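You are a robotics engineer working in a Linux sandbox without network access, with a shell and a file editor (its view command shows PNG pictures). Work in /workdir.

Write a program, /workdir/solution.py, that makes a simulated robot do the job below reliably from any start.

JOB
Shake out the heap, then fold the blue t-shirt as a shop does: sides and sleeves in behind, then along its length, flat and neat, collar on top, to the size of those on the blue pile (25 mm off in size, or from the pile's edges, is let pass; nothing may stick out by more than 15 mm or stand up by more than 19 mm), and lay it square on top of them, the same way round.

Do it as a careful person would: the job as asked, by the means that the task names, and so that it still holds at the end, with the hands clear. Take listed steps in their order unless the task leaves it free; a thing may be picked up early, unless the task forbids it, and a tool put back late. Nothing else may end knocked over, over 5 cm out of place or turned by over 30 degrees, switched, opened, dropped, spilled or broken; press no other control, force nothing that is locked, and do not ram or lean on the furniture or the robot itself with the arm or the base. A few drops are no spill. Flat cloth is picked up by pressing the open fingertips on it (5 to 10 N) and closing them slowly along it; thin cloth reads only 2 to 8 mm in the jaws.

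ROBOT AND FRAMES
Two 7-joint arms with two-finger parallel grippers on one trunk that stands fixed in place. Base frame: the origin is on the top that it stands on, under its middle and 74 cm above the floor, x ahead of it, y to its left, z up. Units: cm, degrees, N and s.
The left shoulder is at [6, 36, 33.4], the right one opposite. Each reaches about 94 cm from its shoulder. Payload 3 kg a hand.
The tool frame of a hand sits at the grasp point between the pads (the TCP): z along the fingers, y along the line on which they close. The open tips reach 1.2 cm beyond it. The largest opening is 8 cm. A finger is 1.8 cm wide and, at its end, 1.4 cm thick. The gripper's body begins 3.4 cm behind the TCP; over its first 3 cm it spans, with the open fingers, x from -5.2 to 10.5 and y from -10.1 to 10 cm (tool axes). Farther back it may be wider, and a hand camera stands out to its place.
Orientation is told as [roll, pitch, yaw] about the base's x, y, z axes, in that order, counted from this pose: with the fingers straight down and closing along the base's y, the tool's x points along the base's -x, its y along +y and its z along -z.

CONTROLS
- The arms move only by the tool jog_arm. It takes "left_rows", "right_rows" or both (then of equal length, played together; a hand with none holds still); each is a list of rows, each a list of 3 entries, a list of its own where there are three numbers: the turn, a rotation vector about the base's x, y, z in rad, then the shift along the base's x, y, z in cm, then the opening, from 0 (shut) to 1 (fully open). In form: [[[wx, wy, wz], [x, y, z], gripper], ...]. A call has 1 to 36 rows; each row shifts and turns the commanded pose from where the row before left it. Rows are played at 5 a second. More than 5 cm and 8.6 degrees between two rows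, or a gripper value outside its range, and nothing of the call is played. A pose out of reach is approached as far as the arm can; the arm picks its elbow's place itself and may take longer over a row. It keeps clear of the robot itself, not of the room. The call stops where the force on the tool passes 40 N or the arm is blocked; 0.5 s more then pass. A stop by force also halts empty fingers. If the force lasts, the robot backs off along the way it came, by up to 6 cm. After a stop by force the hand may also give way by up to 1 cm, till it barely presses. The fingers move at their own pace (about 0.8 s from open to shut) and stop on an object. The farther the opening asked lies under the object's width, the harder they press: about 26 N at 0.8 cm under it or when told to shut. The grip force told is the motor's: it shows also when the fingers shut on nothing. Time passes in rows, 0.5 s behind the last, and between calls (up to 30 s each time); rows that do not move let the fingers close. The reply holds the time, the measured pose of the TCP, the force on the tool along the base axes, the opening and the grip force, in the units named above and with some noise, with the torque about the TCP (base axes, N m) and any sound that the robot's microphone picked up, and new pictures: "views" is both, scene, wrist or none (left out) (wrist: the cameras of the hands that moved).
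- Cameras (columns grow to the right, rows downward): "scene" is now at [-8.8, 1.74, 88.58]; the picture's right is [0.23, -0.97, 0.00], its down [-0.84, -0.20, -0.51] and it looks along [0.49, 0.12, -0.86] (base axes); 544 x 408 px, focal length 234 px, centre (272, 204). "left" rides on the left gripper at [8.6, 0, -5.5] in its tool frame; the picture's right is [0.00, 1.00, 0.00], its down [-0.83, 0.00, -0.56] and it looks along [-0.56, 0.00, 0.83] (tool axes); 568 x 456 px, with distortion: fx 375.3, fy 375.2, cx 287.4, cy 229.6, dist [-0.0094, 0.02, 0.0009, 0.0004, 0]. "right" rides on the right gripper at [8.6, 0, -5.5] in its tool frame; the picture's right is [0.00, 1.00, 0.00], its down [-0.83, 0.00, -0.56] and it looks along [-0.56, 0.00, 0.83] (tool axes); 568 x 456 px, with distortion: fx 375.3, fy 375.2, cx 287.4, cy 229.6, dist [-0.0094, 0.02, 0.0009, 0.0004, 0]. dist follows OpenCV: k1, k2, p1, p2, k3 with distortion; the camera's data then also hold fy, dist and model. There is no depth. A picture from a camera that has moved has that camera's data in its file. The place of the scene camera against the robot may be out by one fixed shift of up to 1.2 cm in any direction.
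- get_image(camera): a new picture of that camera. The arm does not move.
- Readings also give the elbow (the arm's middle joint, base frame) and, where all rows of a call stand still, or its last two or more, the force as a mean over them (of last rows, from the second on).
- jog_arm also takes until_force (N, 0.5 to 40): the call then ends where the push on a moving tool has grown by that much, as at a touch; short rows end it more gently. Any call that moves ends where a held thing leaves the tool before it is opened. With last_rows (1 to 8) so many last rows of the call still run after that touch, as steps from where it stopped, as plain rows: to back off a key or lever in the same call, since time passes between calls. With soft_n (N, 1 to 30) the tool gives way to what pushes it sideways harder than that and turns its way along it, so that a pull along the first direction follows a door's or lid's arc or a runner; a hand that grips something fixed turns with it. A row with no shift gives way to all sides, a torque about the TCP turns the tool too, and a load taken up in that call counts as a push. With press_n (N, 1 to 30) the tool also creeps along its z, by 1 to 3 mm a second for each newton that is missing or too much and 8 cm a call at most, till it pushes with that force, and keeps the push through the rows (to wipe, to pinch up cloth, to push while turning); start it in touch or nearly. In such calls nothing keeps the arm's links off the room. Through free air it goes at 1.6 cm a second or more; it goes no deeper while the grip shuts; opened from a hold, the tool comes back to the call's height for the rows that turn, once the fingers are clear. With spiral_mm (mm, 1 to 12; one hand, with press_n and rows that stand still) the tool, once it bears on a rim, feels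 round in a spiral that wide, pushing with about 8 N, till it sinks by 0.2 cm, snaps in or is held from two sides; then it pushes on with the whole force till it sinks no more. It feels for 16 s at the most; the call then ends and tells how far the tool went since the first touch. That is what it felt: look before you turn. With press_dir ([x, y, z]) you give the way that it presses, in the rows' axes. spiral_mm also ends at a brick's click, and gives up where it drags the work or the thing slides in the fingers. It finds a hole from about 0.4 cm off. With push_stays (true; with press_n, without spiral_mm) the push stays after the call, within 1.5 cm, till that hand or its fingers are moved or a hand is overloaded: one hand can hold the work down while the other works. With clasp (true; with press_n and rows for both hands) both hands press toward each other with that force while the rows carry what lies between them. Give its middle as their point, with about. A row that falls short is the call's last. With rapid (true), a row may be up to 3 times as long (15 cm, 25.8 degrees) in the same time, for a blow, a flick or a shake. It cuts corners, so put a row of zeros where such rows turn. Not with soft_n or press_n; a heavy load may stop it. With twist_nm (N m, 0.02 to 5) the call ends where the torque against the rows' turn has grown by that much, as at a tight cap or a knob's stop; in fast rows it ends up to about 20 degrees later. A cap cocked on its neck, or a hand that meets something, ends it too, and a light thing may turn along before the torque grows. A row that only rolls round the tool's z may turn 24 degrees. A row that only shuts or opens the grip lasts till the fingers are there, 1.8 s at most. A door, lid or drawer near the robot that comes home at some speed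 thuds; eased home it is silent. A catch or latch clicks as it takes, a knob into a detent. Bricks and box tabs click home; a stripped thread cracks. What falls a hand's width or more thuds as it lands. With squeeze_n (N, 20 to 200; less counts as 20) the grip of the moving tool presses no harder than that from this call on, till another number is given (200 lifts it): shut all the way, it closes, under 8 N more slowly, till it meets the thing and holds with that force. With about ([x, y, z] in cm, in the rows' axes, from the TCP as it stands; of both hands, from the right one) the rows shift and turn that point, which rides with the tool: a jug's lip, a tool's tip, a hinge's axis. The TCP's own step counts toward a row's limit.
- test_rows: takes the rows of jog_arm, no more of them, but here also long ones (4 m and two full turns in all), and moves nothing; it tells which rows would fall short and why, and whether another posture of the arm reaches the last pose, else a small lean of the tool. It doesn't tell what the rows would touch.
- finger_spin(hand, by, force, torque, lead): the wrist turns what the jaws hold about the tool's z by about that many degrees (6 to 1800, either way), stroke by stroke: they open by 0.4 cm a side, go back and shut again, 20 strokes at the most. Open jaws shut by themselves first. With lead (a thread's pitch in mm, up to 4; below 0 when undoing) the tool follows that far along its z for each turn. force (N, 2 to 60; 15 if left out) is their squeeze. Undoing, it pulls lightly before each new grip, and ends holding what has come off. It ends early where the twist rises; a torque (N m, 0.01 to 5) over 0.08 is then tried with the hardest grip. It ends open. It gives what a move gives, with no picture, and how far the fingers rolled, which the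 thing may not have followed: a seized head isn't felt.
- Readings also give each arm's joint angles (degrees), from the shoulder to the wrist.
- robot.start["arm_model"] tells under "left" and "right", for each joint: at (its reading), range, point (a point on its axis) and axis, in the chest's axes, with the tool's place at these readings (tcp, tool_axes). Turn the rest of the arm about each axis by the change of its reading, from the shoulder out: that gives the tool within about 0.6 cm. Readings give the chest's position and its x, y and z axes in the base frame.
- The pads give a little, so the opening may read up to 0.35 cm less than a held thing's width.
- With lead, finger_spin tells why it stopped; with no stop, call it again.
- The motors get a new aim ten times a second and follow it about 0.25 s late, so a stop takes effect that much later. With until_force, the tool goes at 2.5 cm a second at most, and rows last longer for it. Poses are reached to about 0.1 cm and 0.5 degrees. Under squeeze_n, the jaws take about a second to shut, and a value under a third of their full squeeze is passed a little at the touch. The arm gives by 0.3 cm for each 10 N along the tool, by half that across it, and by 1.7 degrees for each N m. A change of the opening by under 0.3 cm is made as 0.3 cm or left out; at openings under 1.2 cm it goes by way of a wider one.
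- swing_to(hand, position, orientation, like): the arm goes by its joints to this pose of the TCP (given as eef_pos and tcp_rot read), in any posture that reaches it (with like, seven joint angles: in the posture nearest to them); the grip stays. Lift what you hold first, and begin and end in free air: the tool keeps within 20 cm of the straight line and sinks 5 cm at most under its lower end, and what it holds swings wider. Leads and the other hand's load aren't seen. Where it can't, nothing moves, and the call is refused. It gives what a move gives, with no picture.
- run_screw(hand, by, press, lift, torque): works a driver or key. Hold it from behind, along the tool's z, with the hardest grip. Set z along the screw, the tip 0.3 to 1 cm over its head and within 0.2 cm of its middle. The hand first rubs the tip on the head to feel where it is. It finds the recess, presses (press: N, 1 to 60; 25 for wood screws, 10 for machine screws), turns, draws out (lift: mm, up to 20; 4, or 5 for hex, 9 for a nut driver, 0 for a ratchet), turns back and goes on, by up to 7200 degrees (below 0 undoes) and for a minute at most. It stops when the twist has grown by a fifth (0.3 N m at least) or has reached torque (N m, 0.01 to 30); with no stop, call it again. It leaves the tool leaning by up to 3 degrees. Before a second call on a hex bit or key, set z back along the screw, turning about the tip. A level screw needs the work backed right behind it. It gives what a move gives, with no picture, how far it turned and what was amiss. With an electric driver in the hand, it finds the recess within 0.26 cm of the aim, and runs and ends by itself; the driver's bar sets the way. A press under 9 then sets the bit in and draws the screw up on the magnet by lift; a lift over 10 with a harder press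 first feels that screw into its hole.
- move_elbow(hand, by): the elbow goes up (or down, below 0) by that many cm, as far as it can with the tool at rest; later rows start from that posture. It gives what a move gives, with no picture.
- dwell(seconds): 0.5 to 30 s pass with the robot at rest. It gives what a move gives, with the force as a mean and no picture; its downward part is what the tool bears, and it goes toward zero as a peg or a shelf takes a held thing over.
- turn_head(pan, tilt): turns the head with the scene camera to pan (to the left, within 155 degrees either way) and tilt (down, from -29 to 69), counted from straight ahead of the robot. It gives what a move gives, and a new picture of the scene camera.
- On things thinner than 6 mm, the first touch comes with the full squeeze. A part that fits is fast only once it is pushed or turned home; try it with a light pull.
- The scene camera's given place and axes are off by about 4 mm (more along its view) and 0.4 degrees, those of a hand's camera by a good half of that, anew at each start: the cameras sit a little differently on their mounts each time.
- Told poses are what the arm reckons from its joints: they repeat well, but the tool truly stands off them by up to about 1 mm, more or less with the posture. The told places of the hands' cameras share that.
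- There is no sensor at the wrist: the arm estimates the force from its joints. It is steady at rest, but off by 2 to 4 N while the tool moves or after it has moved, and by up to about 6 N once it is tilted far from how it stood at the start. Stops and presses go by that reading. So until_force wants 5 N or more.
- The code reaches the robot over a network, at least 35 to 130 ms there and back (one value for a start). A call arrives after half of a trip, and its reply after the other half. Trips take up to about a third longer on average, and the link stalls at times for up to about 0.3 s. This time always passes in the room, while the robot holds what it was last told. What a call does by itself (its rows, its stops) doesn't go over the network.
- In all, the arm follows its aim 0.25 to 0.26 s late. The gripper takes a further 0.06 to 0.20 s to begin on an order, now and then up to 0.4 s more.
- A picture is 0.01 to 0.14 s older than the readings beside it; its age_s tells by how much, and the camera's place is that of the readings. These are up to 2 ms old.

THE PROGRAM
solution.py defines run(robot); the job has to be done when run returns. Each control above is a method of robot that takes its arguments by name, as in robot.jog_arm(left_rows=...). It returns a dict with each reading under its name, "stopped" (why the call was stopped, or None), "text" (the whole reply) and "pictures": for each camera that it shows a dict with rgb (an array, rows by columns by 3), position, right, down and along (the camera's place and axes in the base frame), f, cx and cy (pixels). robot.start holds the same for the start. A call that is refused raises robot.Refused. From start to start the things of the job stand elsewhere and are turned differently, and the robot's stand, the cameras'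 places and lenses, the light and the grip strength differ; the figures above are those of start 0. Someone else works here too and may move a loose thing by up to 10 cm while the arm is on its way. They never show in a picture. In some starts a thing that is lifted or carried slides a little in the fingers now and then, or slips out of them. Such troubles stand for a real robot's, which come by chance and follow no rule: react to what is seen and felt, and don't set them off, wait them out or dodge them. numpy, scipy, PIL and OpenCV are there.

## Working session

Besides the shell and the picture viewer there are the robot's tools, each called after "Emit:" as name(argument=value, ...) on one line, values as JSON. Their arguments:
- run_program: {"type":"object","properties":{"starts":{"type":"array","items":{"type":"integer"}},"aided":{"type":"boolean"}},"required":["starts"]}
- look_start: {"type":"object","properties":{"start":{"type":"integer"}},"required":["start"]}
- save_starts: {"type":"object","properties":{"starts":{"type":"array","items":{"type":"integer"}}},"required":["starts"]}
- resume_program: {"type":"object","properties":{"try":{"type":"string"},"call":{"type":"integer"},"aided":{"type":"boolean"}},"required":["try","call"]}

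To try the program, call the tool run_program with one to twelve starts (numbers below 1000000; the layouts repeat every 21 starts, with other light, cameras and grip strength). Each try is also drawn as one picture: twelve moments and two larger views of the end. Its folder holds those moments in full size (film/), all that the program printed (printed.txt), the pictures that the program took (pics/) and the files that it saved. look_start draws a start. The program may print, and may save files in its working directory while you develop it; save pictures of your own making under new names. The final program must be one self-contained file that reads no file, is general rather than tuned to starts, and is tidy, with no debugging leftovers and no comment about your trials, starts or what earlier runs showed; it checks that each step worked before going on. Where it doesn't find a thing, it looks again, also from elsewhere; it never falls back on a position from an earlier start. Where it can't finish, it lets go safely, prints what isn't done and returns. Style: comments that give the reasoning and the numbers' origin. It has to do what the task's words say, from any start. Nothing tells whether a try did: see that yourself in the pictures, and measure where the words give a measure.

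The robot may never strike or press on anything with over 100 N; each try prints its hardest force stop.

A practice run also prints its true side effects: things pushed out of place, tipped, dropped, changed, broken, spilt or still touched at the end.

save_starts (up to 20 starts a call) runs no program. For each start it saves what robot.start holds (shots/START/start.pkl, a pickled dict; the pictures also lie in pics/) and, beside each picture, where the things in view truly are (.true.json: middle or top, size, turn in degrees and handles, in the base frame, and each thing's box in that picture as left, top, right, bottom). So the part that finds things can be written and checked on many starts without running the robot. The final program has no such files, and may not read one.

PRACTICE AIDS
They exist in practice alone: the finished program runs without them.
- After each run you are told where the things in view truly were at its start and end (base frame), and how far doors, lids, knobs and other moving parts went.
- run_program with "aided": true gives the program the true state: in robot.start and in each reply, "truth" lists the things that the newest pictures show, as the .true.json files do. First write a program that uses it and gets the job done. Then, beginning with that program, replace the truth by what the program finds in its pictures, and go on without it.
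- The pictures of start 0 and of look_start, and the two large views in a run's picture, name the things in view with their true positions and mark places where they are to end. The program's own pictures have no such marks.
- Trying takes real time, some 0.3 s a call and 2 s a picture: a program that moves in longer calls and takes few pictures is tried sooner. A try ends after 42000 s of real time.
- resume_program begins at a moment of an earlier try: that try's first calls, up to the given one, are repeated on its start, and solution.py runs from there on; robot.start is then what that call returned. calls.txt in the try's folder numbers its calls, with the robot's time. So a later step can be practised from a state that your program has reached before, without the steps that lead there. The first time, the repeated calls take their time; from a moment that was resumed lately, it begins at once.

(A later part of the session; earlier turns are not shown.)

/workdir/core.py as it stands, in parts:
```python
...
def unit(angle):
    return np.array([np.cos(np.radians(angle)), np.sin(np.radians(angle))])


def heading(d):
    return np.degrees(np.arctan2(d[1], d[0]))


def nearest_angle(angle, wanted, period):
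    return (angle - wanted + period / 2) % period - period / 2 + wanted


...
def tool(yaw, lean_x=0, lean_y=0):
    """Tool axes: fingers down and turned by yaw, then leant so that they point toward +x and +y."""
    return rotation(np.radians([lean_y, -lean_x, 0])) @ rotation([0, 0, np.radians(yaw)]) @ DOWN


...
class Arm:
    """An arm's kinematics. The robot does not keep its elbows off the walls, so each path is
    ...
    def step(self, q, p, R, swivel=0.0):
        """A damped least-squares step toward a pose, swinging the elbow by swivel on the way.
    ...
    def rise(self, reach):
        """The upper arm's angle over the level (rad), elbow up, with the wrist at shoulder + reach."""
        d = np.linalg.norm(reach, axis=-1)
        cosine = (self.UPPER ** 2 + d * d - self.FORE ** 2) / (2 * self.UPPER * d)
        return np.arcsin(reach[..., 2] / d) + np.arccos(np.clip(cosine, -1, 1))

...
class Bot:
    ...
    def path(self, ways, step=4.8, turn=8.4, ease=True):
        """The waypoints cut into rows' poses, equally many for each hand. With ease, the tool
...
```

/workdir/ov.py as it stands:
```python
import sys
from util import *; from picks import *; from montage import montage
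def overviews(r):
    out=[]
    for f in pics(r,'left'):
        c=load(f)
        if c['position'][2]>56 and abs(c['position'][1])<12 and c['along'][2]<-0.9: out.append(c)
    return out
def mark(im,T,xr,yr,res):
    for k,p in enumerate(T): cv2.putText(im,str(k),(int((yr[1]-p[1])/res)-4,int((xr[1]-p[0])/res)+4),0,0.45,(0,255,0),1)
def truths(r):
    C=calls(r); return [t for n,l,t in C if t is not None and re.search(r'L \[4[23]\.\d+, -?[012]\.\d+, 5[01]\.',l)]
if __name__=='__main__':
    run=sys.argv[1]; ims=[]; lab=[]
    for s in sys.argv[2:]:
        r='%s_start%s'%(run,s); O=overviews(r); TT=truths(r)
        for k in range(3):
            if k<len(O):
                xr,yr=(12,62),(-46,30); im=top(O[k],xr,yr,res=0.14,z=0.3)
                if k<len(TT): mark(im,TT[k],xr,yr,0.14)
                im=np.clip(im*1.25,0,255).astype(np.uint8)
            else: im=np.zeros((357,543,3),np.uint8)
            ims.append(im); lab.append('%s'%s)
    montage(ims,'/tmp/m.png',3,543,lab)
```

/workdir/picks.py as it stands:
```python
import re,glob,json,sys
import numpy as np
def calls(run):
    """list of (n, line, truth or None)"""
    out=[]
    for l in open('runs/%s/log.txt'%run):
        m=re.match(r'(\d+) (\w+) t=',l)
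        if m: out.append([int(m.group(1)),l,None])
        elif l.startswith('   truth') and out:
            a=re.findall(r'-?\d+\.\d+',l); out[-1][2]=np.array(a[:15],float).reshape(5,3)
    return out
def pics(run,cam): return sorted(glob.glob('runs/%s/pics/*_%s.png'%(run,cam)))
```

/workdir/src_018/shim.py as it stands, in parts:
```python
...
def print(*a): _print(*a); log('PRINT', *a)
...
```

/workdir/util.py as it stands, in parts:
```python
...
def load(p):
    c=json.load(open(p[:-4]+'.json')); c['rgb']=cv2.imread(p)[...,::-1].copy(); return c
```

```bash
cd /workdir && for s in 3 8 11 4 5; do echo "== $s"; ./lg 018_start$s 200 | grep -v "pic \|truth\|^ " | sed -n '/== fold_sides/,/== see_packet/p' | grep "jog_arm" | sed -E 's/\[-?[0-9]+,-?[0-9]+,-?[0-9]+\] //g' | head -22 | cut -c1-150; done; cat ov3.py t/see.py
```

```text
== 3
28 jog_arm t=89.3 real=10 L [42.88,-0.02,50.99] 7.99 F [-0.8,-0.9,-2.1] R [49.92,-38.05,26.01] 7.96 F [0.7,0.5,2.1] 
29 jog_arm t=91.4 real=1 L [48.02,20.79,22.03] 4.59 F [-1.2,-1.5,-2.1] R [40.08,-33.39,21.97] 4.66 F [2.0,-0.5,1.4] 
30 jog_arm t=93.2 real=1 L [48.11,20.73,8.18] 4.59 F [-1.4,-1.7,-0.9] R [40.02,-33.35,8.48] 4.66 F [-0.6,0.4,0.6] 
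31 jog_arm t=102.1 real=124 L [48.17,20.69,1.49] 0.78 F [-0.7,0.5,6.3] R [40.06,-33.41,1.64] 0.37 F [0.9,1.8,7.5] 
32 jog_arm t=105.3 real=42 L [47.89,20.37,51.69] 0.22 F [-0.7,-1.6,-0.9] R [47.9,-34.38,51.74] 0.37 F [0.9,1.7,-0.8] 
33 jog_arm t=107.8 real=25 L [47.87,24.76,51.66] 0.22 F [0.3,-4.3,-1.7] R [47.93,-38.75,51.71] 0.37 F [0.3,3.7,0.3] 
34 jog_arm t=109.1 real=14 L [47.05,25.02,59.97] 0.22 F [0.4,-0.7,-4.7] R [46.99,-25.02,59.98] 0.37 F [0.1,1.3,-1.3] 
35 jog_arm t=114.0 real=48 L [46.99,34.34,59.95] 0.22 F [-1.3,-4.7,-3.1] R [46.93,-34.34,59.91] 0.37 F [0.6,4.7,0.4] stopped in row 21 (left hand): th
36 jog_arm t=114.8 real=8 L [47.02,33.01,60.07] 0.22 F [-0.7,-1.4,-4.5] R [47.01,-32.97,60.13] 0.37 F [-0.1,2.1,-0.2] 
37 jog_arm t=117.2 real=25 L [47.04,32.97,60.07] 0.22 F [-0.5,-1.6,-3.1] R [47.04,-32.94,60.05] 0.37 F [0.2,2.9,-0.7] 
38 jog_arm t=120.5 real=38 L [49.95,31.93,39.0] 0.22 F [0.3,-0.7,-1.8] R [50.06,-32.01,39.09] 0.33 F [-0.2,4.0,0.5] 
39 jog_arm t=123.2 real=33 L [35.95,12.64,31.99] 7.99 F [0.7,-1.7,1.6] R [50.05,-32.01,39.07] 0.33 F [-1.2,2.0,0.6] 
40 jog_arm t=124.5 real=15 L [46.96,9.08,8.3] 7.99 F [-1.4,-1.0,-1.7] R [50.05,-31.94,39.05] 0.33 F [0.0,1.0,-0.1] 
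41 jog_arm t=135.2 real=123 L [47.01,9.23,1.23] 0.44 F [0.8,-0.6,-1.1] R [50.05,-31.95,39.05] 0.33 F [0.1,1.1,0.0] 
42 jog_arm t=138.5 real=49 L [46.96,24.96,60.08] 0.41 F [0.0,-0.4,-3.5] R [46.95,-25.07,60.04] 0.33 F [1.0,0.4,-1.7] 
43 jog_arm t=144.6 real=62 L [46.95,38.38,60.04] 0.41 F [-1.4,-5.2,-2.2] R [46.94,-38.5,60.03] 0.33 F [-0.2,4.1,1.9] 
44 jog_arm t=145.4 real=9 L [47.05,37.0,60.01] 0.41 F [-2.0,-1.2,-4.0] R [47.01,-37.0,60.0] 0.33 F [-0.6,1.9,0.0] 
45 jog_arm t=147.8 real=27 L [47.03,37.02,60.03] 0.41 F [0.3,-1.7,-3.6] R [47.0,-36.95,60.03] 0.33 F [1.1,3.2,0.4] 
46 jog_arm t=152.3 real=75 L [50.04,35.98,20.55] 0.37 F [-0.3,-2.3,-3.4] R [50.07,-35.94,20.47] 0.33 F [-1.2,1.5,0.0] 
47 jog_arm t=155.9 real=57 L [50.02,35.95,20.55] 0.37 F [-1.0,-1.3,-2.6] R [36.07,0.49,32.11] 7.99 F [-0.4,1.0,1.8] 
48 jog_arm t=158.3 real=31 L [50.01,35.96,20.55] 0.37 F [-0.7,-1.7,-2.8] R [28.16,14.92,8.27] 7.99 F [0.3,-0.2,-0.6] 
49 jog_arm t=168.4 real=170 L [50.01,35.97,20.56] 0.37 F [-0.9,-1.7,-2.9] R [28.26,14.95,1.56] 0.55 F [-1.0,-0.6,8.6] 
== 8
28 jog_arm t=89.4 real=12 L [42.95,0.06,51.02] 8.0 F [1.9,0.0,3.6] R [49.98,-37.94,26.01] 8.0 F [-1.2,-0.1,1.1] 
29 jog_arm t=91.3 real=1 L [47.38,20.22,21.96] 4.6 F [2.5,0.0,3.8] R [40.07,-33.66,21.96] 4.6 F [-0.4,-1.3,-0.4] 
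30 jog_arm t=92.5 real=1 L [47.29,20.27,8.22] 4.6 F [2.1,1.5,3.1] R [40.09,-33.58,8.49] 4.6 F [-0.7,-0.1,0.8] 
31 jog_arm t=101.1 real=122 L [47.37,20.2,1.5] 0.25 F [0.6,0.7,10.6] R [40.06,-33.68,1.59] 0.73 F [-0.4,-0.5,6.9] 
32 jog_arm t=104.3 real=43 L [47.94,20.25,51.64] 0.25 F [2.2,-0.3,1.7] R [47.9,-34.16,51.78] 0.32 F [-1.2,0.9,-1.6] 
33 jog_arm t=107.1 real=24 L [47.92,24.79,51.63] 0.25 F [1.4,-2.6,2.7] R [47.9,-38.74,51.75] 0.32 F [-0.6,2.9,-0.6] 
34 jog_arm t=109.1 real=23 L [46.95,25.03,60.12] 0.25 F [3.2,-0.7,1.4] R [47.01,-25.06,60.01] 0.32 F [-1.3,-1.6,0.1] 
35 jog_arm t=113.7 real=47 L [46.91,33.57,60.03] 0.25 F [2.0,-5.3,1.9] R [46.96,-33.56,59.96] 0.32 F [-1.5,3.6,0.2] stopped in row 20 (right hand): th
36 jog_arm t=114.6 real=9 L [47.09,32.31,60.08] 0.25 F [2.2,-1.2,2.0] R [47.03,-32.23,60.05] 0.32 F [-1.6,-0.4,0.7] 
37 jog_arm t=117.0 real=26 L [47.06,32.2,60.04] 0.25 F [2.0,-3.0,1.3] R [47.07,-32.22,60.05] 0.32 F [-2.3,-0.7,-1.0] 
38 jog_arm t=120.2 real=36 L [50.02,31.31,38.52] 0.25 F [0.1,-0.7,3.0] R [50.0,-31.23,38.55] 0.32 F [-1.8,-0.5,0.8] 
39 jog_arm t=122.9 real=31 L [35.91,12.51,32.03] 7.98 F [0.8,1.5,1.5] R [49.97,-31.23,38.5] 0.29 F [-0.8,-0.5,-0.1] 
40 jog_arm t=124.4 real=18 L [49.11,9.8,8.3] 7.98 F [1.3,0.2,5.1] R [49.98,-31.22,38.51] 0.29 F [-0.3,-1.3,0.1] 
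41 jog_arm t=130.4 real=77 L [49.12,9.67,1.25] 0.44 F [1.1,0.1,5.0] R [49.98,-31.24,38.5] 0.29 F [-0.2,-1.4,0.3] 
42 jog_arm t=133.1 real=42 L [46.89,24.95,59.97] 0.42 F [2.7,-1.3,2.1] R [47.06,-25.06,60.03] 0.29 F [-2.0,-0.8,-0.9] 
43 jog_arm t=139.0 real=79 L [46.86,36.54,59.95] 0.42 F [1.3,-6.4,1.4] R [47.03,-36.62,59.94] 0.32 F [-0.9,5.6,0.6] stopped in row 26 (left hand): the
44 jog_arm t=140.0 real=12 L [46.98,35.27,60.05] 0.42 F [1.7,-1.3,2.0] R [46.99,-35.25,60.03] 0.29 F [-0.8,1.5,0.1] 
45 jog_arm t=142.5 real=31 L [47.01,35.25,60.0] 0.42 F [2.9,-1.7,1.6] R [46.95,-35.23,60.0] 0.32 F [-2.4,1.4,0.4] 
46 jog_arm t=146.0 real=47 L [50.01,34.38,24.04] 0.42 F [0.7,-2.7,4.0] R [50.02,-34.32,24.06] 0.29 F [-0.8,0.2,1.0] 
47 jog_arm t=149.6 real=53 L [50.0,34.3,24.02] 0.42 F [1.1,-0.5,3.2] R [36.07,0.49,32.07] 8.0 F [0.6,-1.6,0.7] 
48 jog_arm t=151.3 real=33 L [49.99,34.33,24.02] 0.42 F [1.4,0.2,2.9] R [40.03,21.91,8.31] 8.0 F [-1.0,-0.8,0.8] 
49 jog_arm t=162.1 real=226 L [49.95,34.26,23.87] 0.42 F [0.7,-2.0,-1.6] R [40.29,22.11,1.67] 0.36 F [0.3,0.7,10.1] 
== 11
28 jog_arm t=83.6 real=10 L [42.93,0.04,51.03] 7.97 F [-0.7,0.5,0.6] R [50.01,-38.0,26.0] 8.0 F [0.4,1.2,-0.9] 
29 jog_arm t=85.5 real=1 L [48.63,18.47,21.96] 4.67 F [-0.8,-0.8,-0.7] R [41.26,-35.1,21.97] 4.61 F [0.4,2.7,1.1] 
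30 jog_arm t=87.3 real=1 L [48.55,18.55,8.18] 4.67 F [0.0,1.2,-1.2] R [41.33,-35.15,8.39] 4.61 F [0.8,2.1,-1.8] 
31 jog_arm t=96.1 real=125 L [48.66,18.48,1.52] 0.78 F [-0.3,-0.7,6.8] R [41.38,-35.17,1.49] 0.35 F [-0.8,0.8,4.8] 
32 jog_arm t=99.3 real=54 L [47.9,20.13,51.66] 0.41 F [-1.8,-0.8,-0.8] R [47.88,-34.09,51.82] 0.35 F [0.0,1.1,-0.7] 
33 jog_arm t=102.0 real=30 L [47.89,24.77,51.6] 0.41 F [-0.7,-2.2,-0.4] R [47.89,-38.76,51.77] 0.35 F [-0.3,3.1,-1.3] 
34 jog_arm t=107.6 real=96 L [53.51,24.45,2.51] 0.38 F [-1.1,-1.4,-0.1] R [53.54,-38.37,2.39] 0.32 F [-0.6,1.4,-0.4] 
35 jog_arm t=109.8 real=19 L [58.47,24.54,14.51] 2.78 F [-1.2,0.9,0.5] R [58.45,-38.45,14.49] 2.84 F [0.8,-1.7,0.7] 
36 jog_arm t=113.0 real=3 L [43.08,-0.04,50.9] 7.95 F [-2.2,0.3,0.0] R [50.05,-37.95,25.94] 8.0 F [-0.9,0.8,0.1] 
37 jog_arm t=114.1 real=1 L [47.07,-8.9,40.08] 7.95 F [-0.9,-0.9,0.4] R [50.03,-37.96,25.95] 8.0 F [0.1,0.4,0.2] 
38 jog_arm t=115.3 real=1 L [46.97,4.95,39.98] 7.95 F [-1.8,-0.4,1.3] R [50.06,-37.9,25.93] 8.0 F [0.6,1.1,-0.2] 
39 jog_arm t=118.4 real=2 L [29.35,7.34,23.99] 6.76 F [0.1,0.9,-0.1] R [51.36,-20.11,24.04] 6.79 F [-0.2,-0.2,0.3] 
40 jog_arm t=120.2 real=1 L [29.22,-6.69,16.02] 6.76 F [0.6,0.7,0.3] R [51.36,-6.27,16.01] 6.79 F [0.5,0.6,0.4] 
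41 jog_arm t=121.2 real=1 L [29.39,-6.66,8.49] 6.76 F [0.5,1.0,0.6] R [51.5,-6.22,8.62] 6.79 F [-0.7,0.5,0.4] 
42 jog_arm t=126.5 real=92 L [29.38,-6.82,1.78] 0.72 F [0.3,1.2,6.6] R [51.52,-6.12,1.89] 0.67 F [0.3,0.6,6.0] 
43 jog_arm t=128.6 real=42 L [29.26,-28.62,23.68] 0.7 F [-1.0,1.4,0.6] R [52.21,-28.28,23.66] 0.64 F [-0.9,-0.4,-0.7] 
44 jog_arm t=131.0 real=55 L [28.95,-9.12,3.12] 0.7 F [0.3,0.8,3.7] R [52.03,-8.6,3.09] 0.64 F [-0.2,1.2,2.7] 
45 jog_arm t=137.4 real=146 L [28.9,-8.12,14.9] 4.0 F [0.3,1.5,-0.9] R [51.94,-7.56,15.1] 4.03 F [1.4,1.0,-0.3] 
47 jog_arm t=140.0 real=1 L [28.86,5.84,22.88] 8.0 F [-0.8,1.7,0.8] R [51.91,-21.65,23.13] 8.0 F [-0.3,0.9,0.6] 
48 jog_arm t=142.6 real=2 L [48.04,30.09,40.1] 8.0 F [-0.5,0.0,-0.7] R [50.05,-37.98,26.01] 8.0 F [-0.9,1.0,-0.2] 
== 4
28 jog_arm t=94.8 real=7 L [43.07,-0.01,50.91] 8.0 F [-0.7,0.6,-0.9] R [50.01,-37.99,26.06] 8.0 F [0.4,1.3,1.3] 
29 jog_arm t=97.0 real=1 L [46.04,20.53,22.05] 4.6 F [0.3,0.3,-0.2] R [41.52,-31.89,21.91] 4.6 F [-0.4,-1.5,0.9] 
30 jog_arm t=98.7 real=1 L [46.09,20.49,8.24] 4.6 F [0.7,0.1,0.0] R [41.57,-31.86,8.34] 4.6 F [0.1,-0.1,2.9] 
31 jog_arm t=103.2 real=47 L [46.03,20.38,1.46] 0.28 F [-0.6,-0.2,8.4] R [41.54,-31.94,1.52] 0.32 F [0.7,-0.4,7.8] 
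32 jog_arm t=106.1 real=39 L [47.96,19.43,51.67] 0.28 F [0.3,0.3,-2.3] R [47.91,-33.22,51.88] 0.32 F [-0.9,0.0,-1.1] 
33 jog_arm t=109.0 real=31 L [47.9,24.78,51.68] 0.28 F [0.5,-3.8,-1.3] R [47.92,-38.59,51.78] 0.32 F [0.2,6.2,1.1] 
34 jog_arm t=113.9 real=63 L [53.51,24.42,2.39] 0.28 F [-1.5,-1.4,1.1] R [53.45,-38.42,2.45] 0.32 F [-1.6,2.8,2.7] 
35 jog_arm t=116.9 real=26 L [58.51,24.44,14.38] 2.78 F [-1.8,1.3,0.0] R [58.57,-38.46,14.48] 2.84 F [-1.4,0.0,0.5] 
36 jog_arm t=120.1 real=3 L [43.19,0.03,51.02] 7.98 F [-1.3,1.0,0.8] R [49.97,-37.94,25.99] 7.96 F [-0.6,1.0,1.9] 
37 jog_arm t=121.2 real=1 L [47.01,-9.06,40.12] 7.98 F [-0.8,1.3,0.7] R [49.96,-37.98,25.99] 7.96 F [-1.0,-0.1,1.6] 
38 jog_arm t=122.3 real=1 L [46.95,5.04,39.88] 7.98 F [-1.0,1.2,0.4] R [49.98,-37.94,25.97] 7.96 F [-0.2,-0.1,1.1] 
39 jog_arm t=125.5 real=2 L [29.78,6.24,24.07] 6.78 F [1.5,1.2,-0.7] R [53.5,-21.23,24.03] 6.76 F [0.5,-3.8,1.1] 
40 jog_arm t=127.3 real=1 L [29.77,-7.86,16.07] 6.78 F [0.3,0.9,-0.9] R [53.38,-7.3,16.0] 6.76 F [-0.5,-1.4,2.8] 
41 jog_arm t=128.9 real=1 L [29.86,-7.77,8.31] 6.78 F [0.1,1.2,-1.1] R [53.4,-7.26,8.68] 6.76 F [-0.8,-0.3,1.1] 
42 jog_arm t=134.6 real=84 L [29.89,-7.85,1.65] 0.72 F [0.5,0.7,3.3] R [53.43,-7.25,1.72] 0.36 F [0.1,-0.2,5.0] 
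43 jog_arm t=137.4 real=55 L [29.82,-29.69,23.81] 0.7 F [1.7,0.4,-1.8] R [54.42,-29.24,23.81] 0.36 F [-0.4,0.4,0.5] 
44 jog_arm t=139.8 real=52 L [29.4,-10.25,3.09] 0.7 F [0.3,1.8,1.9] R [54.03,-9.68,3.06] 0.36 F [-0.1,-0.8,3.1] 
45 jog_arm t=142.6 real=48 L [29.35,-9.36,14.99] 4.0 F [0.3,1.1,-1.1] R [53.96,-8.7,15.05] 3.96 F [-1.7,-0.5,1.2] 
46 jog_arm t=144.0 real=1 L [29.28,4.63,22.98] 8.0 F [1.1,0.3,-0.9] R [53.93,-22.79,23.07] 7.96 F [-0.5,1.0,1.4] 
47 jog_arm t=146.7 real=2 L [48.06,30.12,40.03] 8.0 F [0.5,0.7,-1.1] R [50.02,-37.97,25.98] 7.96 F [-0.3,1.0,0.2] 
== 5
28 jog_arm t=94.2 real=14 L [42.92,0.07,51.06] 7.97 F [-1.4,-1.1,-1.1] R [49.96,-38.01,25.97] 8.0 F [-1.1,0.8,-0.2] 
29 jog_arm t=96.0 real=1 L [47.1,21.42,21.91] 4.68 F [-0.4,-2.1,-1.1] R [41.08,-30.91,22.02] 4.59 F [-0.5,0.0,0.9] 
30 jog_arm t=97.0 real=1 L [47.03,21.56,8.29] 4.68 F [-2.5,-1.2,-0.7] R [41.06,-30.81,8.38] 4.59 F [0.6,-2.3,-0.5] 
31 jog_arm t=99.9 real=33 L [47.25,21.46,1.52] 2.7 F [-1.2,-2.2,1.3] R [41.13,-30.93,1.51] 2.6 F [-1.5,-1.2,2.3] stopped in row 10 (right hand): the f
32 jog_arm t=101.4 real=23 L [47.23,21.44,1.55] 0.31 F [-0.7,-1.3,0.6] R [41.12,-30.93,1.55] 0.34 F [0.1,-1.4,0.9] 
33 jog_arm t=104.4 real=43 L [48.02,19.39,52.08] 0.31 F [-1.7,-0.9,-1.8] R [48.02,-33.4,52.06] 0.34 F [-1.2,-1.2,-2.5] 
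34 jog_arm t=107.2 real=28 L [47.98,24.68,51.99] 0.31 F [-2.4,-4.5,-1.2] R [48.05,-38.77,51.93] 0.34 F [-1.1,2.9,-1.0] 
35 jog_arm t=112.0 real=65 L [53.51,24.41,2.42] 0.31 F [-2.2,-2.7,-0.6] R [53.5,-38.36,2.4] 0.34 F [-1.3,1.0,-0.2] 
36 jog_arm t=114.1 real=23 L [58.47,24.4,14.4] 2.82 F [-0.3,-1.7,-2.3] R [58.46,-38.39,14.4] 2.85 F [-1.7,0.7,0.2] 
37 jog_arm t=116.7 real=2 L [42.99,-0.02,51.09] 8.0 F [-1.6,-1.9,-1.4] R [50.01,-37.99,26.05] 7.94 F [0.0,0.0,0.0] 
38 jog_arm t=117.8 real=1 L [47.03,-8.95,39.98] 8.0 F [-2.7,-0.8,0.1] R [50.01,-37.98,26.04] 7.94 F [0.1,-0.4,-0.3] 
39 jog_arm t=118.7 real=1 L [47.01,4.97,39.96] 8.0 F [-3.3,-3.0,1.0] R [50.02,-38.0,26.02] 7.94 F [0.0,0.4,-0.4] 
40 jog_arm t=121.8 real=2 L [28.9,5.83,24.02] 6.79 F [-1.3,-2.4,-0.7] R [52.64,-21.52,24.01] 6.76 F [-0.3,-0.5,0.0] 
41 jog_arm t=122.7 real=1 L [28.82,-8.19,15.93] 6.79 F [-0.4,-0.9,-1.5] R [52.7,-7.52,15.98] 6.76 F [-1.9,-0.1,1.3] 
42 jog_arm t=123.6 real=1 L [28.77,-8.05,8.54] 6.79 F [0.3,-1.7,-1.2] R [52.67,-7.53,8.71] 6.76 F [-2.3,0.6,-0.4] 
43 jog_arm t=133.2 real=161 L [28.97,-8.33,1.74] 0.62 F [-1.2,-2.6,10.3] R [52.72,-7.5,1.68] 0.47 F [-0.4,-0.4,7.2] 
44 jog_arm t=135.2 real=41 L [28.83,-30.09,23.68] 0.53 F [-0.3,-1.0,-1.3] R [53.64,-29.51,23.85] 0.47 F [-1.3,1.2,-1.6] 
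45 jog_arm t=137.7 real=49 L [28.46,-10.47,3.07] 0.5 F [-0.3,-1.2,1.5] R [53.18,-9.95,2.95] 0.47 F [-0.7,0.2,1.5] 
46 jog_arm t=139.6 real=37 L [28.43,-9.46,15.0] 4.0 F [-0.6,-3.3,0.0] R [53.22,-8.98,15.04] 3.97 F [-0.4,-1.6,0.6] 
47 jog_arm t=141.2 real=5 L [28.28,4.47,22.94] 8.0 F [-2.0,-1.5,-2.3] R [53.15,-23.03,22.99] 7.97 F [-0.9,-0.1,2.1] 
48 jog_arm t=143.8 real=2 L [48.06,30.04,40.07] 8.0 F [-0.2,-1.9,-0.6] R [50.05,-38.01,26.04] 7.97 F [0.9,0.6,-0.5] 
import sys
from ov import *
# lay + strip survey of the first attempt (skips the heap survey)
run=sys.argv[1]; ims=[]; lab=[]
for s in sys.argv[2:]:
    r='%s_start%s'%(run,s); O=overviews(r); TT=truths(r)
    for k in (1,2):
        if k<len(O):
            xr,yr=(12,62),(-46,30); im=top(O[k],xr,yr,res=0.16,z=0.3)
            if k<len(TT): mark(im,TT[k],xr,yr,0.16)
            im=np.clip(im*1.25,0,255).astype(np.uint8)
        else: im=np.zeros((313,475,3),np.uint8)
        ims.append(im); lab.append('%s'%s)
montage(ims,'/tmp/m.png',4,475,lab)
import sys,re,glob,time,pickle; sys.path.insert(0,'/workdir')
import numpy as np, core
from core import *
from util import load
from ov import overviews
from picks import pics
np.set_printoptions(precision=1,suppress=True)
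Rect.__repr__=lambda s:'Rect(%.1f %.1f a=%.1f %.1fx%.1f)'%(*s.centre,s.angle,s.length,s.width)
class Fake(Bot):
    def __init__(s,state,left=None): s.state=state; s.flaws=[]; s.pile=None; s.left=left; s.grip=both(lambda h:0); s.looks=[]
    def move(s,**k):
        if k.get('views'): s.state={'pictures':{'left':s.left}}; s.looks.append(np.round(k['left'][0][:2]) if isinstance(k['left'],tuple) else None)
if __name__=='__main__':
  for k in range(12):
    r='014_start%d'%k; b=Fake({'pictures':{'scene':load('runs/%s/pics/001_scene.png'%r)}},load('runs/%s/pics/002_left.png'%r))
    t=time.time(); b.pile=find_pile(b); print(k,b.pile,b.looks,'%.2fs'%(time.time()-t),fit_outline(View(b.left,PILE_TOP).cloth,b.pile))
    O=overviews(r)
    for f,c in zip((fold_line,see_strip),O):
        b.left=c; b.flaws=[]; t=time.time()
        try: print('   ',f.__name__,f(b),b.flaws,'%.2fs'%(time.time()-t))
        except Failed as e: print('   ',f.__name__,'FAILED',e)
    L=open('runs/%s/log.txt'%r).read().split('\n'); H=[]
    for l in L:
        m=re.match(r'(\d+) (\w+) t=([\d.]+) real=(\d+) L (\[.*?\]) .* R (\[.*?\]) ',l)
        if m: last=(eval(m[5]),eval(m[6]))
        if l.startswith('hang'): H.append((l[:40],last))
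    for name,(A,B) in H:
        best=None
        for f in pics(r,'scene'):
            b.state={'pictures':{'scene':load(f)},'left_eef_pos':A,'right_eef_pos':B}
            try: top,d,ink=hanging_outline(b)
            except Failed: continue
            sc=top[3:8].sum()+top[-8:-3].sum()
            if best is None or sc<best[0]: best=(sc,np.median(top[35:66]),ink,d[5::10])
        print('   ',name,'sag %.1f ink %.3f'%best[1:3],best[3])
  b=Fake({},load('runs/016_start3/pics/074_left.png')); b.pile=Rect((35.1,51.9),1.7,35.3,27.6)
  print(see_packet(b,Rect((40,-25),90,34.3,25)),b.flaws)
  b=Fake({},load('runs/016_start3/pics/107_left.png')); b.pile=Rect((32.4,32.5),64.3,35.3,27.6)
  check_stack(b,np.array([2.0,0])); print(b.flaws)
```

```bash
cd /workdir && grep -h "stopped in" runs/018_start*/log.txt | sed -E 's/.*stopped in row [0-9]+ //' | cut -c1-90 | sort | uniq -c | sort -rn | head -20; grep -h "passed its limit" runs/018_start*/log.txt | cut -c1-330 | head -20; grep -h find_pile runs/018_start*/printed.txt | cut -c1-140; python3 - <<'E'
import sys; sys.path.insert(0,'/workdir')
from core import *
import pickle
st=pickle.load(open('/workdir/shots/0/start.pkl','rb'))
print(st['arm_model']['left'])
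E
```

```text
     37 (left hand): the force on the tool changed by as much as was asked; the commanded pose now
     25 (right hand): the force on the tool changed by as much as was asked; the commanded pose no
      8 (left hand): the arm was blocked (arm near the other arm); the commanded pose is now the m
      2 (right hand): the held thing left the tool; the commanded pose is now the measured one
      2 (left hand): the force on the tool passed its limit at 58 N (the readings are from after t
      2 (left hand): the force on the tool passed its limit at 51 N (the readings are from after t
      2 (left hand): the force on the tool passed its limit at 43 N (the readings are from after t
      2 (left hand): the force on the tool passed its limit at 42 N (the readings are from after t
      1 (right hand): the force on the tool passed its limit at 53 N (the readings are from after 
      1 (left hand): the held thing left the tool; the commanded pose is now the measured one
99 jog_arm t=306.9 real=22 L [55.47, 36.95, 2.18] [-2, 37, 1] 8.0 F [10.0, 2.2, 2.0] E [33, 32, 51] R [50.05, -38.03, 25.96] [10, 0, 90] 8.0 F [0.9, 2.3, -2.4] E [10, -37, 66] stopped in row 2 (left hand): the force on the tool passed its limit at 43 N (the readings are from after the stop); the commanded pose is now the measure
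PRINT A push went wrong: stopped in row 2 (left hand): the force on the tool passed its limit at 43 N (the readings are from after the stop); the commanded pose is now the measured one
106 jog_arm t=315.6 real=102 L [55.14, 44.53, 2.43] [-1, 37, 22] 8.0 F [1.5, -0.1, 0.5] E [33, 37, 51] R [49.96, -38.05, 25.95] [10, 0, 90] 8.0 F [1.1, -1.0, 1.2] E [10, -37, 66] stopped in row 31 (left hand): the force on the tool passed its limit at 58 N (the readings are from after the stop); the commanded pose is now the mea
PRINT A push went wrong: stopped in row 31 (left hand): the force on the tool passed its limit at 58 N (the readings are from after the stop); the commanded pose is now the measured one
99 jog_arm t=294.0 real=126 L [55.59, 38.28, 2.48] [-1, 37, 4] 8.0 F [5.2, -0.3, -2.1] E [33, 33, 52] R [50.01, -38.05, 26.04] [10, 0, 90] 8.0 F [-0.9, -0.4, -0.7] E [10, -37, 66] stopped in row 35 (left hand): the force on the tool passed its limit at 42 N (the readings are from after the stop); the commanded pose is now the me
PRINT A push went wrong: stopped in row 35 (left hand): the force on the tool passed its limit at 42 N (the readings are from after the stop); the commanded pose is now the measured one
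31 jog_arm t=99.9 real=33 L [47.25, 21.46, 1.52] [0, 0, -90] 2.7 F [-1.2, -2.2, 1.3] E [26, 30, 59] R [41.13, -30.93, 1.51] [0, 0, 90] 2.6 F [-1.5, -1.2, 2.3] E [24, -34, 60] stopped in row 10 (right hand): the force on the tool passed its limit at 53 N (the readings are from after the stop); the commanded pose is now the measur
100 jog_arm t=305.1 real=135 L [54.96, 39.57, 2.38] [-2, 37, 6] 8.0 F [4.0, -1.3, 0.2] E [33, 34, 52] R [50.0, -37.99, 26.04] [10, 0, 90] 7.95 F [-0.6, 0.0, 1.0] E [10, -38, 66] stopped in row 33 (left hand): the force on the tool passed its limit at 51 N (the readings are from after the stop); the commanded pose is now the meas
PRINT A push went wrong: stopped in row 33 (left hand): the force on the tool passed its limit at 51 N (the readings are from after the stop); the commanded pose is now the measured one
  2 t=3 find_pile Rect(35.3 59.9 a=1.2 35.2x27.5) [('folde', [35.1, 60.3, 3.7], 92.0), ('folde', [34.5, 59.8, 1.7], 89.0)]
  2 t=3 find_pile Rect(35.1 62.1 a=4.9 35.2x27.5) [('folde', [34.9, 62.1, 3.7], 95.0), ('folde', [34.5, 61.2, 1.7], 93.0)]
  2 t=3 find_pile Rect(34.9 48.6 a=-1.1 35.5x27.7) [('folde', [35.2, 48.2, 3.7], 89.0), ('folde', [34.7, 48.0, 1.7], 87.0)]
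  2 t=3 find_pile Rect(32.6 62.5 a=-12.3 35.5x27.7) [('folde', [32.3, 62.8, 3.7], 78.0)]
  2 t=3 find_pile Rect(34.7 57.1 a=2.6 35.3x27.6) [('folde', [34.3, 57.1, 3.7], 93.0)]
  2 t=3 find_pile Rect(35.3 51.7 a=1.7 35.3x27.8) [('folde', [35.3, 51.8, 3.7], 92.0), ('folde', [34.7, 51.3, 1.7], 89.0)]
  2 t=3 find_pile Rect(33.6 56.4 a=-5.6 34.7x27.3) [('folde', [33.0, 56.6, 3.7], 84.0)]
  2 t=3 find_pile Rect(33.6 58.9 a=-4.8 35.4x27.5) [('folde', [32.9, 58.9, 3.7], 86.0)]
  2 t=3 find_pile Rect(33.4 59.5 a=7.3 35.4x27.7) [('folde', [33.2, 59.8, 3.7], 98.0), ('folde', [32.9, 58.6, 1.7], 95.0)]
  2 t=3 find_pile Rect(33.9 57.1 a=3.7 35.6x27.8) [('folde', [33.6, 57.3, 3.7], 94.0)]
  2 t=3 find_pile Rect(32.2 59.8 a=14.2 35.3x27.5) [('folde', [31.9, 59.4, 3.7], 105.0)]
  2 t=3 find_pile Rect(32.2 61.7 a=9.0 35.4x27.8) [('folde', [32.0, 61.4, 3.7], 100.0)]
{'at': [16.67, -7.52, 5.76, 122.79, 0.83, 64.72, 22.05], 'range': [[-164.0, 164.0], [-99.0, 99.0], [-164.0, 164.0], [6.0, 174.0], [-164.0, 164.0], [-33.0, 179.0], [-209.0, 119.0]], 'point': [[6.0, 36.0, 0.0], [6.0, 36.0, 0.0], [2.04, 37.19, 31.33], [9.6, 34.06, 32.41], [45.0, 19.61, 23.45], [45.0, 19.61, 23.45], [53.15, 16.31, 12.75]], 'axis': [[0.0, 0.0, -1.0], [0.2869, 0.958, 0.0], [0.1254, -0.0376, -0.9914], [0.3807, 0.9246, 0.0131], [-0.8381, 0.339, 0.4274], [0.3751, 0.927, 0.0], [0.0004, -0.0002, 1.0]], 'slides': [False, False, False, False, False, False, False], 'tcp': [53.15, 16.31, 2.75], 'tool_axes': [[-1.0, -0.0004, 0.0004], [-0.0004, 1.0, 0.0002], [-0.0004, 0.0002, -1.0]]}
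```

```bash
cd /workdir && grep -h -o "passed its limit at [0-9]* N" runs/*/log.txt | sort -k5 -n | uniq -c | tail -12; python3 - <<'E'
import sys; sys.path.insert(0,'/workdir')
from core import *
import pickle
np.set_printoptions(precision=0,suppress=True,linewidth=200)
st=pickle.load(open('/workdir/shots/0/start.pkl','rb'))
arm=Arm(st,'left')
def reach(p,z):
    level=np.r_[unit(heading(p-arm.shoulder)-90),0]; b=np.cross(level,z); b/=np.linalg.norm(b)
    return p-21*z-8.8*b-arm.shoulder
for xy in [(30,75),(35,60),(35,45),(30,35),(45,55),(55,60),(60,40),(60,25),(40,0),(28,15),(40,85)]:
  out=[]
  for h in range(-180,180,30):
    p=np.r_[xy,1.7]; R=tool(h-182,*38*unit(h)); r=reach(p,R[:,2]); best=None
    for q7 in (-180,-100,-20,60,110):
        k=np.array([-heading(r),90-14.6-np.degrees(arm.rise(r)),0,110,0,60,q7])
        for _ in range(40): k,P,e=arm.step(k,p,R)
        if e<0.1:
            room=arm.room(k,P)
            if best is None or room>best[0]: best=(room,k,np.linalg.norm(P[4]-P[0]))
    w=nearest_angle(h-182-(heading(r)-45),0,360)
    out.append('%4d:d%2.0f w%4.0f %s'%(h,np.linalg.norm(r),w,'  --        ' if best is None else 'r%2.0f q%4.0f d%2.0f'%(best[0],best[1][6]+45,best[2])))
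  print(xy); print('  '+' | '.join(out[:6])); print('  '+' | '.join(out[6:]))
E
```

```text
      1 passed its limit at 45 N
      1 passed its limit at 47 N
      1 passed its limit at 48 N
      2 passed its limit at 50 N
      4 passed its limit at 51 N
      3 passed its limit at 52 N
      3 passed its limit at 53 N
      1 passed its limit at 54 N
      1 passed its limit at 55 N
      2 passed its limit at 56 N
      3 passed its limit at 58 N
      1 passed its limit at 62 N
(30, 75)
  -180:d47 w  -1 r11 q  23 d48 | -150:d51 w  22 r11 q  29 d51 | -120:d53 w  44 r12 q  42 d53 |  -90:d51 w  67 r12 q  56 d51 |  -60:d47 w  90 r12 q  66 d47 |  -30:d42 w 115 r12 q  69 d44
     0:d38 w 145 r10 q  67 d41 |   30:d34 w-178 r11 q  54 d41 |   60:d33 w-135   --         |   90:d35 w -92 r10 q  33 d41 |  120:d38 w -55 r11 q  18 d41 |  150:d42 w -26 r12 q  17 d44
(35, 60)
  -180:d42 w  15 r11 q  34 d43 | -150:d45 w  36 r12 q  38 d44 | -120:d44 w  57 r12 q  49 d44 |  -90:d41 w  79 r12 q  58 d41 |  -60:d36 w 101 r12 q  59 d38 |  -30:d33 w 127 r11 q  58 d35
     0:d29 w 161 r 9 q  48 d34 |   30:d27 w-153   --         |   60:d28 w-103 r 4 q  43 d34 |   90:d30 w -62 r10 q  33 d34 |  120:d34 w -31 r12 q  26 d36 |  150:d38 w  -7 r12 q  27 d39
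(35, 45)
  -180:d37 w  32 r12 q  37 d37 | -150:d37 w  51 r12 q  45 d37 | -120:d35 w  71 r12 q  52 d36 |  -90:d31 w  90 r 9 q  52 d33 |  -60:d28 w 112 r 7 q  50 d30 |  -30:d26 w 141 r 6 q  41 d29
     0:d23 w-174 r 1 q  36 d27 |   30:d23 w-109   --         |   60:d25 w -61 r 6 q  48 d29 |   90:d28 w -30 r 7 q  37 d30 |  120:d31 w  -7 r 9 q  34 d33 |  150:d35 w  13 r12 q  35 d35
(30, 35)
  -180:d32 w  44 r 8 q  38 d31 | -150:d30 w  61 r 7 q  43 d31 | -120:d27 w  78 r 6 q  46 d29 |  -90:d25 w  94 r 3 q  44 d26 |  -60:d23 w 115 r 3 q  28 d26 |  -30:d22 w 147 r 1 q  18 d23
     0:d21 w-127   --         |   30:d22 w -54 r 1 q  62 d23 |   60:d24 w -25 r 2 q  50 d25 |   90:d25 w  -5 r 4 q  42 d27 |  120:d28 w  11 r 6 q  41 d29 |  150:d31 w  27 r 8 q  45 d31
(45, 55)
  -180:d49 w  24 r11 q  30 d49 | -150:d50 w  46 r12 q  43 d50 | -120:d48 w  68 r12 q  56 d49 |  -90:d44 w  91 r12 q  65 d45 |  -60:d39 w 116 r12 q  66 d41 |  -30:d35 w 146 r10 q  62 d39
     0:d32 w-176 r 9 q  50 d39 |   30:d31 w-131   --         |   60:d33 w -87 r10 q  35 d39 |   90:d36 w -51 r11 q  21 d39 |  120:d40 w -23 r12 q  19 d42 |  150:d45 w   1 r12 q  26 d46
(55, 60)
  -180:d60 w  22 r11 q  27 d60 | -150:d61 w  46 r11 q  44 d61 | -120:d59 w  70 r12 q  60 d59 |  -90:d55 w  94 r12 q  73 d55 |  -60:d49 w 121 r11 q  78 d51 |  -30:d45 w 152 r10 q  80 d48
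     0:d41 w-172 r11 q  65 d49 |   30:d40 w-132 r 2 q  15 d49 |   60:d42 w -92 r10 q  20 d48 |   90:d46 w -57 r11 q   5 d48 |  120:d51 w -28 r12 q   9 d52 |  150:d56 w  -2 r11 q  19 d57
(60, 40)
  -180:d61 w  40 r11 q  39 d61 | -150:d60 w  63 r12 q  56 d60 | -120:d56 w  87 r12 q  70 d56 |  -90:d50 w 113 r11 q  79 d51 |  -60:d46 w 143 r11 q  81 d48 |  -30:d42 w 177 r10 q  69 d48
     0:d40 w-143 r 3 q  77 d48 |   30:d41 w-102 r11 q  24 d48 |   60:d44 w -66 r11 q   7 d47 |   90:d49 w -35 r12 q   7 d50 |  120:d54 w  -8 r11 q  16 d55 |  150:d59 w  16 r11 q  23 d59
(60, 25)
  -180:d62 w  52 r12 q  48 d61 | -150:d59 w  76 r12 q  64 d59 | -120:d54 w 101 r12 q  76 d54 |  -90:d48 w 128 r12 q  80 d50 |  -60:d44 w 160 r10 q  78 d48 |  -30:d41 w-162 r10 q  64 d49
     0:d41 w-121 r 6 q  20 d49 |   30:d43 w -83 r11 q  10 d48 |   60:d47 w -49 r12 q   4 d49 |   90:d52 w -21 r12 q  10 d53 |  120:d58 w   4 r11 q  22 d58 |  150:d61 w  28 r11 q  31 d61
(40, 0)
  -180:d53 w  79 r12 q  64 d53 | -150:d48 w 104 r11 q  73 d49 | -120:d43 w 131 r12 q  74 d45 |  -90:d39 w 164 r10 q  66 d44 |  -60:d36 w-156 r 4 q  58 d44 |  -30:d37 w-113 r 5 q  29 d44
     0:d39 w -74 r 7 q  17 d44 |   30:d43 w -42 r 7 q  12 d45 |   60:d48 w -15 r10 q  19 d50 |   90:d53 w   9 r10 q  27 d54 |  120:d56 w  33 r11 q  42 d56 |  150:d56 w  56 r12 q  50 d56
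(28, 15)
  -180:d35 w  71 r12 q  52 d36 | -150:d31 w  91 r 9 q  52 d33 | -120:d28 w 113 r 7 q  50 d30 |  -90:d25 w 142 r 6 q  40 d29 |  -60:d23 w-172 r 0 q  36 d27 |  -30:d23 w-108   --        
     0:d25 w -60 r 5 q  45 d29 |   30:d28 w -29 r 7 q  36 d30 |   60:d31 w  -6 r 9 q  34 d33 |   90:d35 w  13 r10 q  38 d36 |  120:d37 w  32 r11 q  42 d37 |  150:d37 w  52 r12 q  46 d37
(40, 85)
  -180:d61 w  -2 r11 q  15 d61 | -150:d65 w  23 r11 q  25 d65 | -120:d66 w  47 r11 q  45 d66 |  -90:d64 w  71 r12 q  63 d64 |  -60:d59 w  96 r12 q  78 d60 |  -30:d54 w 123 r11 q  83 d55
     0:d49 w 154 r10 q  89 d51 |   30:d46 w-170 r11 q  74 d53 |   60:d45 w-131 r 6 q   6 d53 |   90:d47 w -92 r 9 q   8 d52 |  120:d51 w -58 r12 q  -2 d52 |  150:d55 w -28 r12 q   4 d56
```

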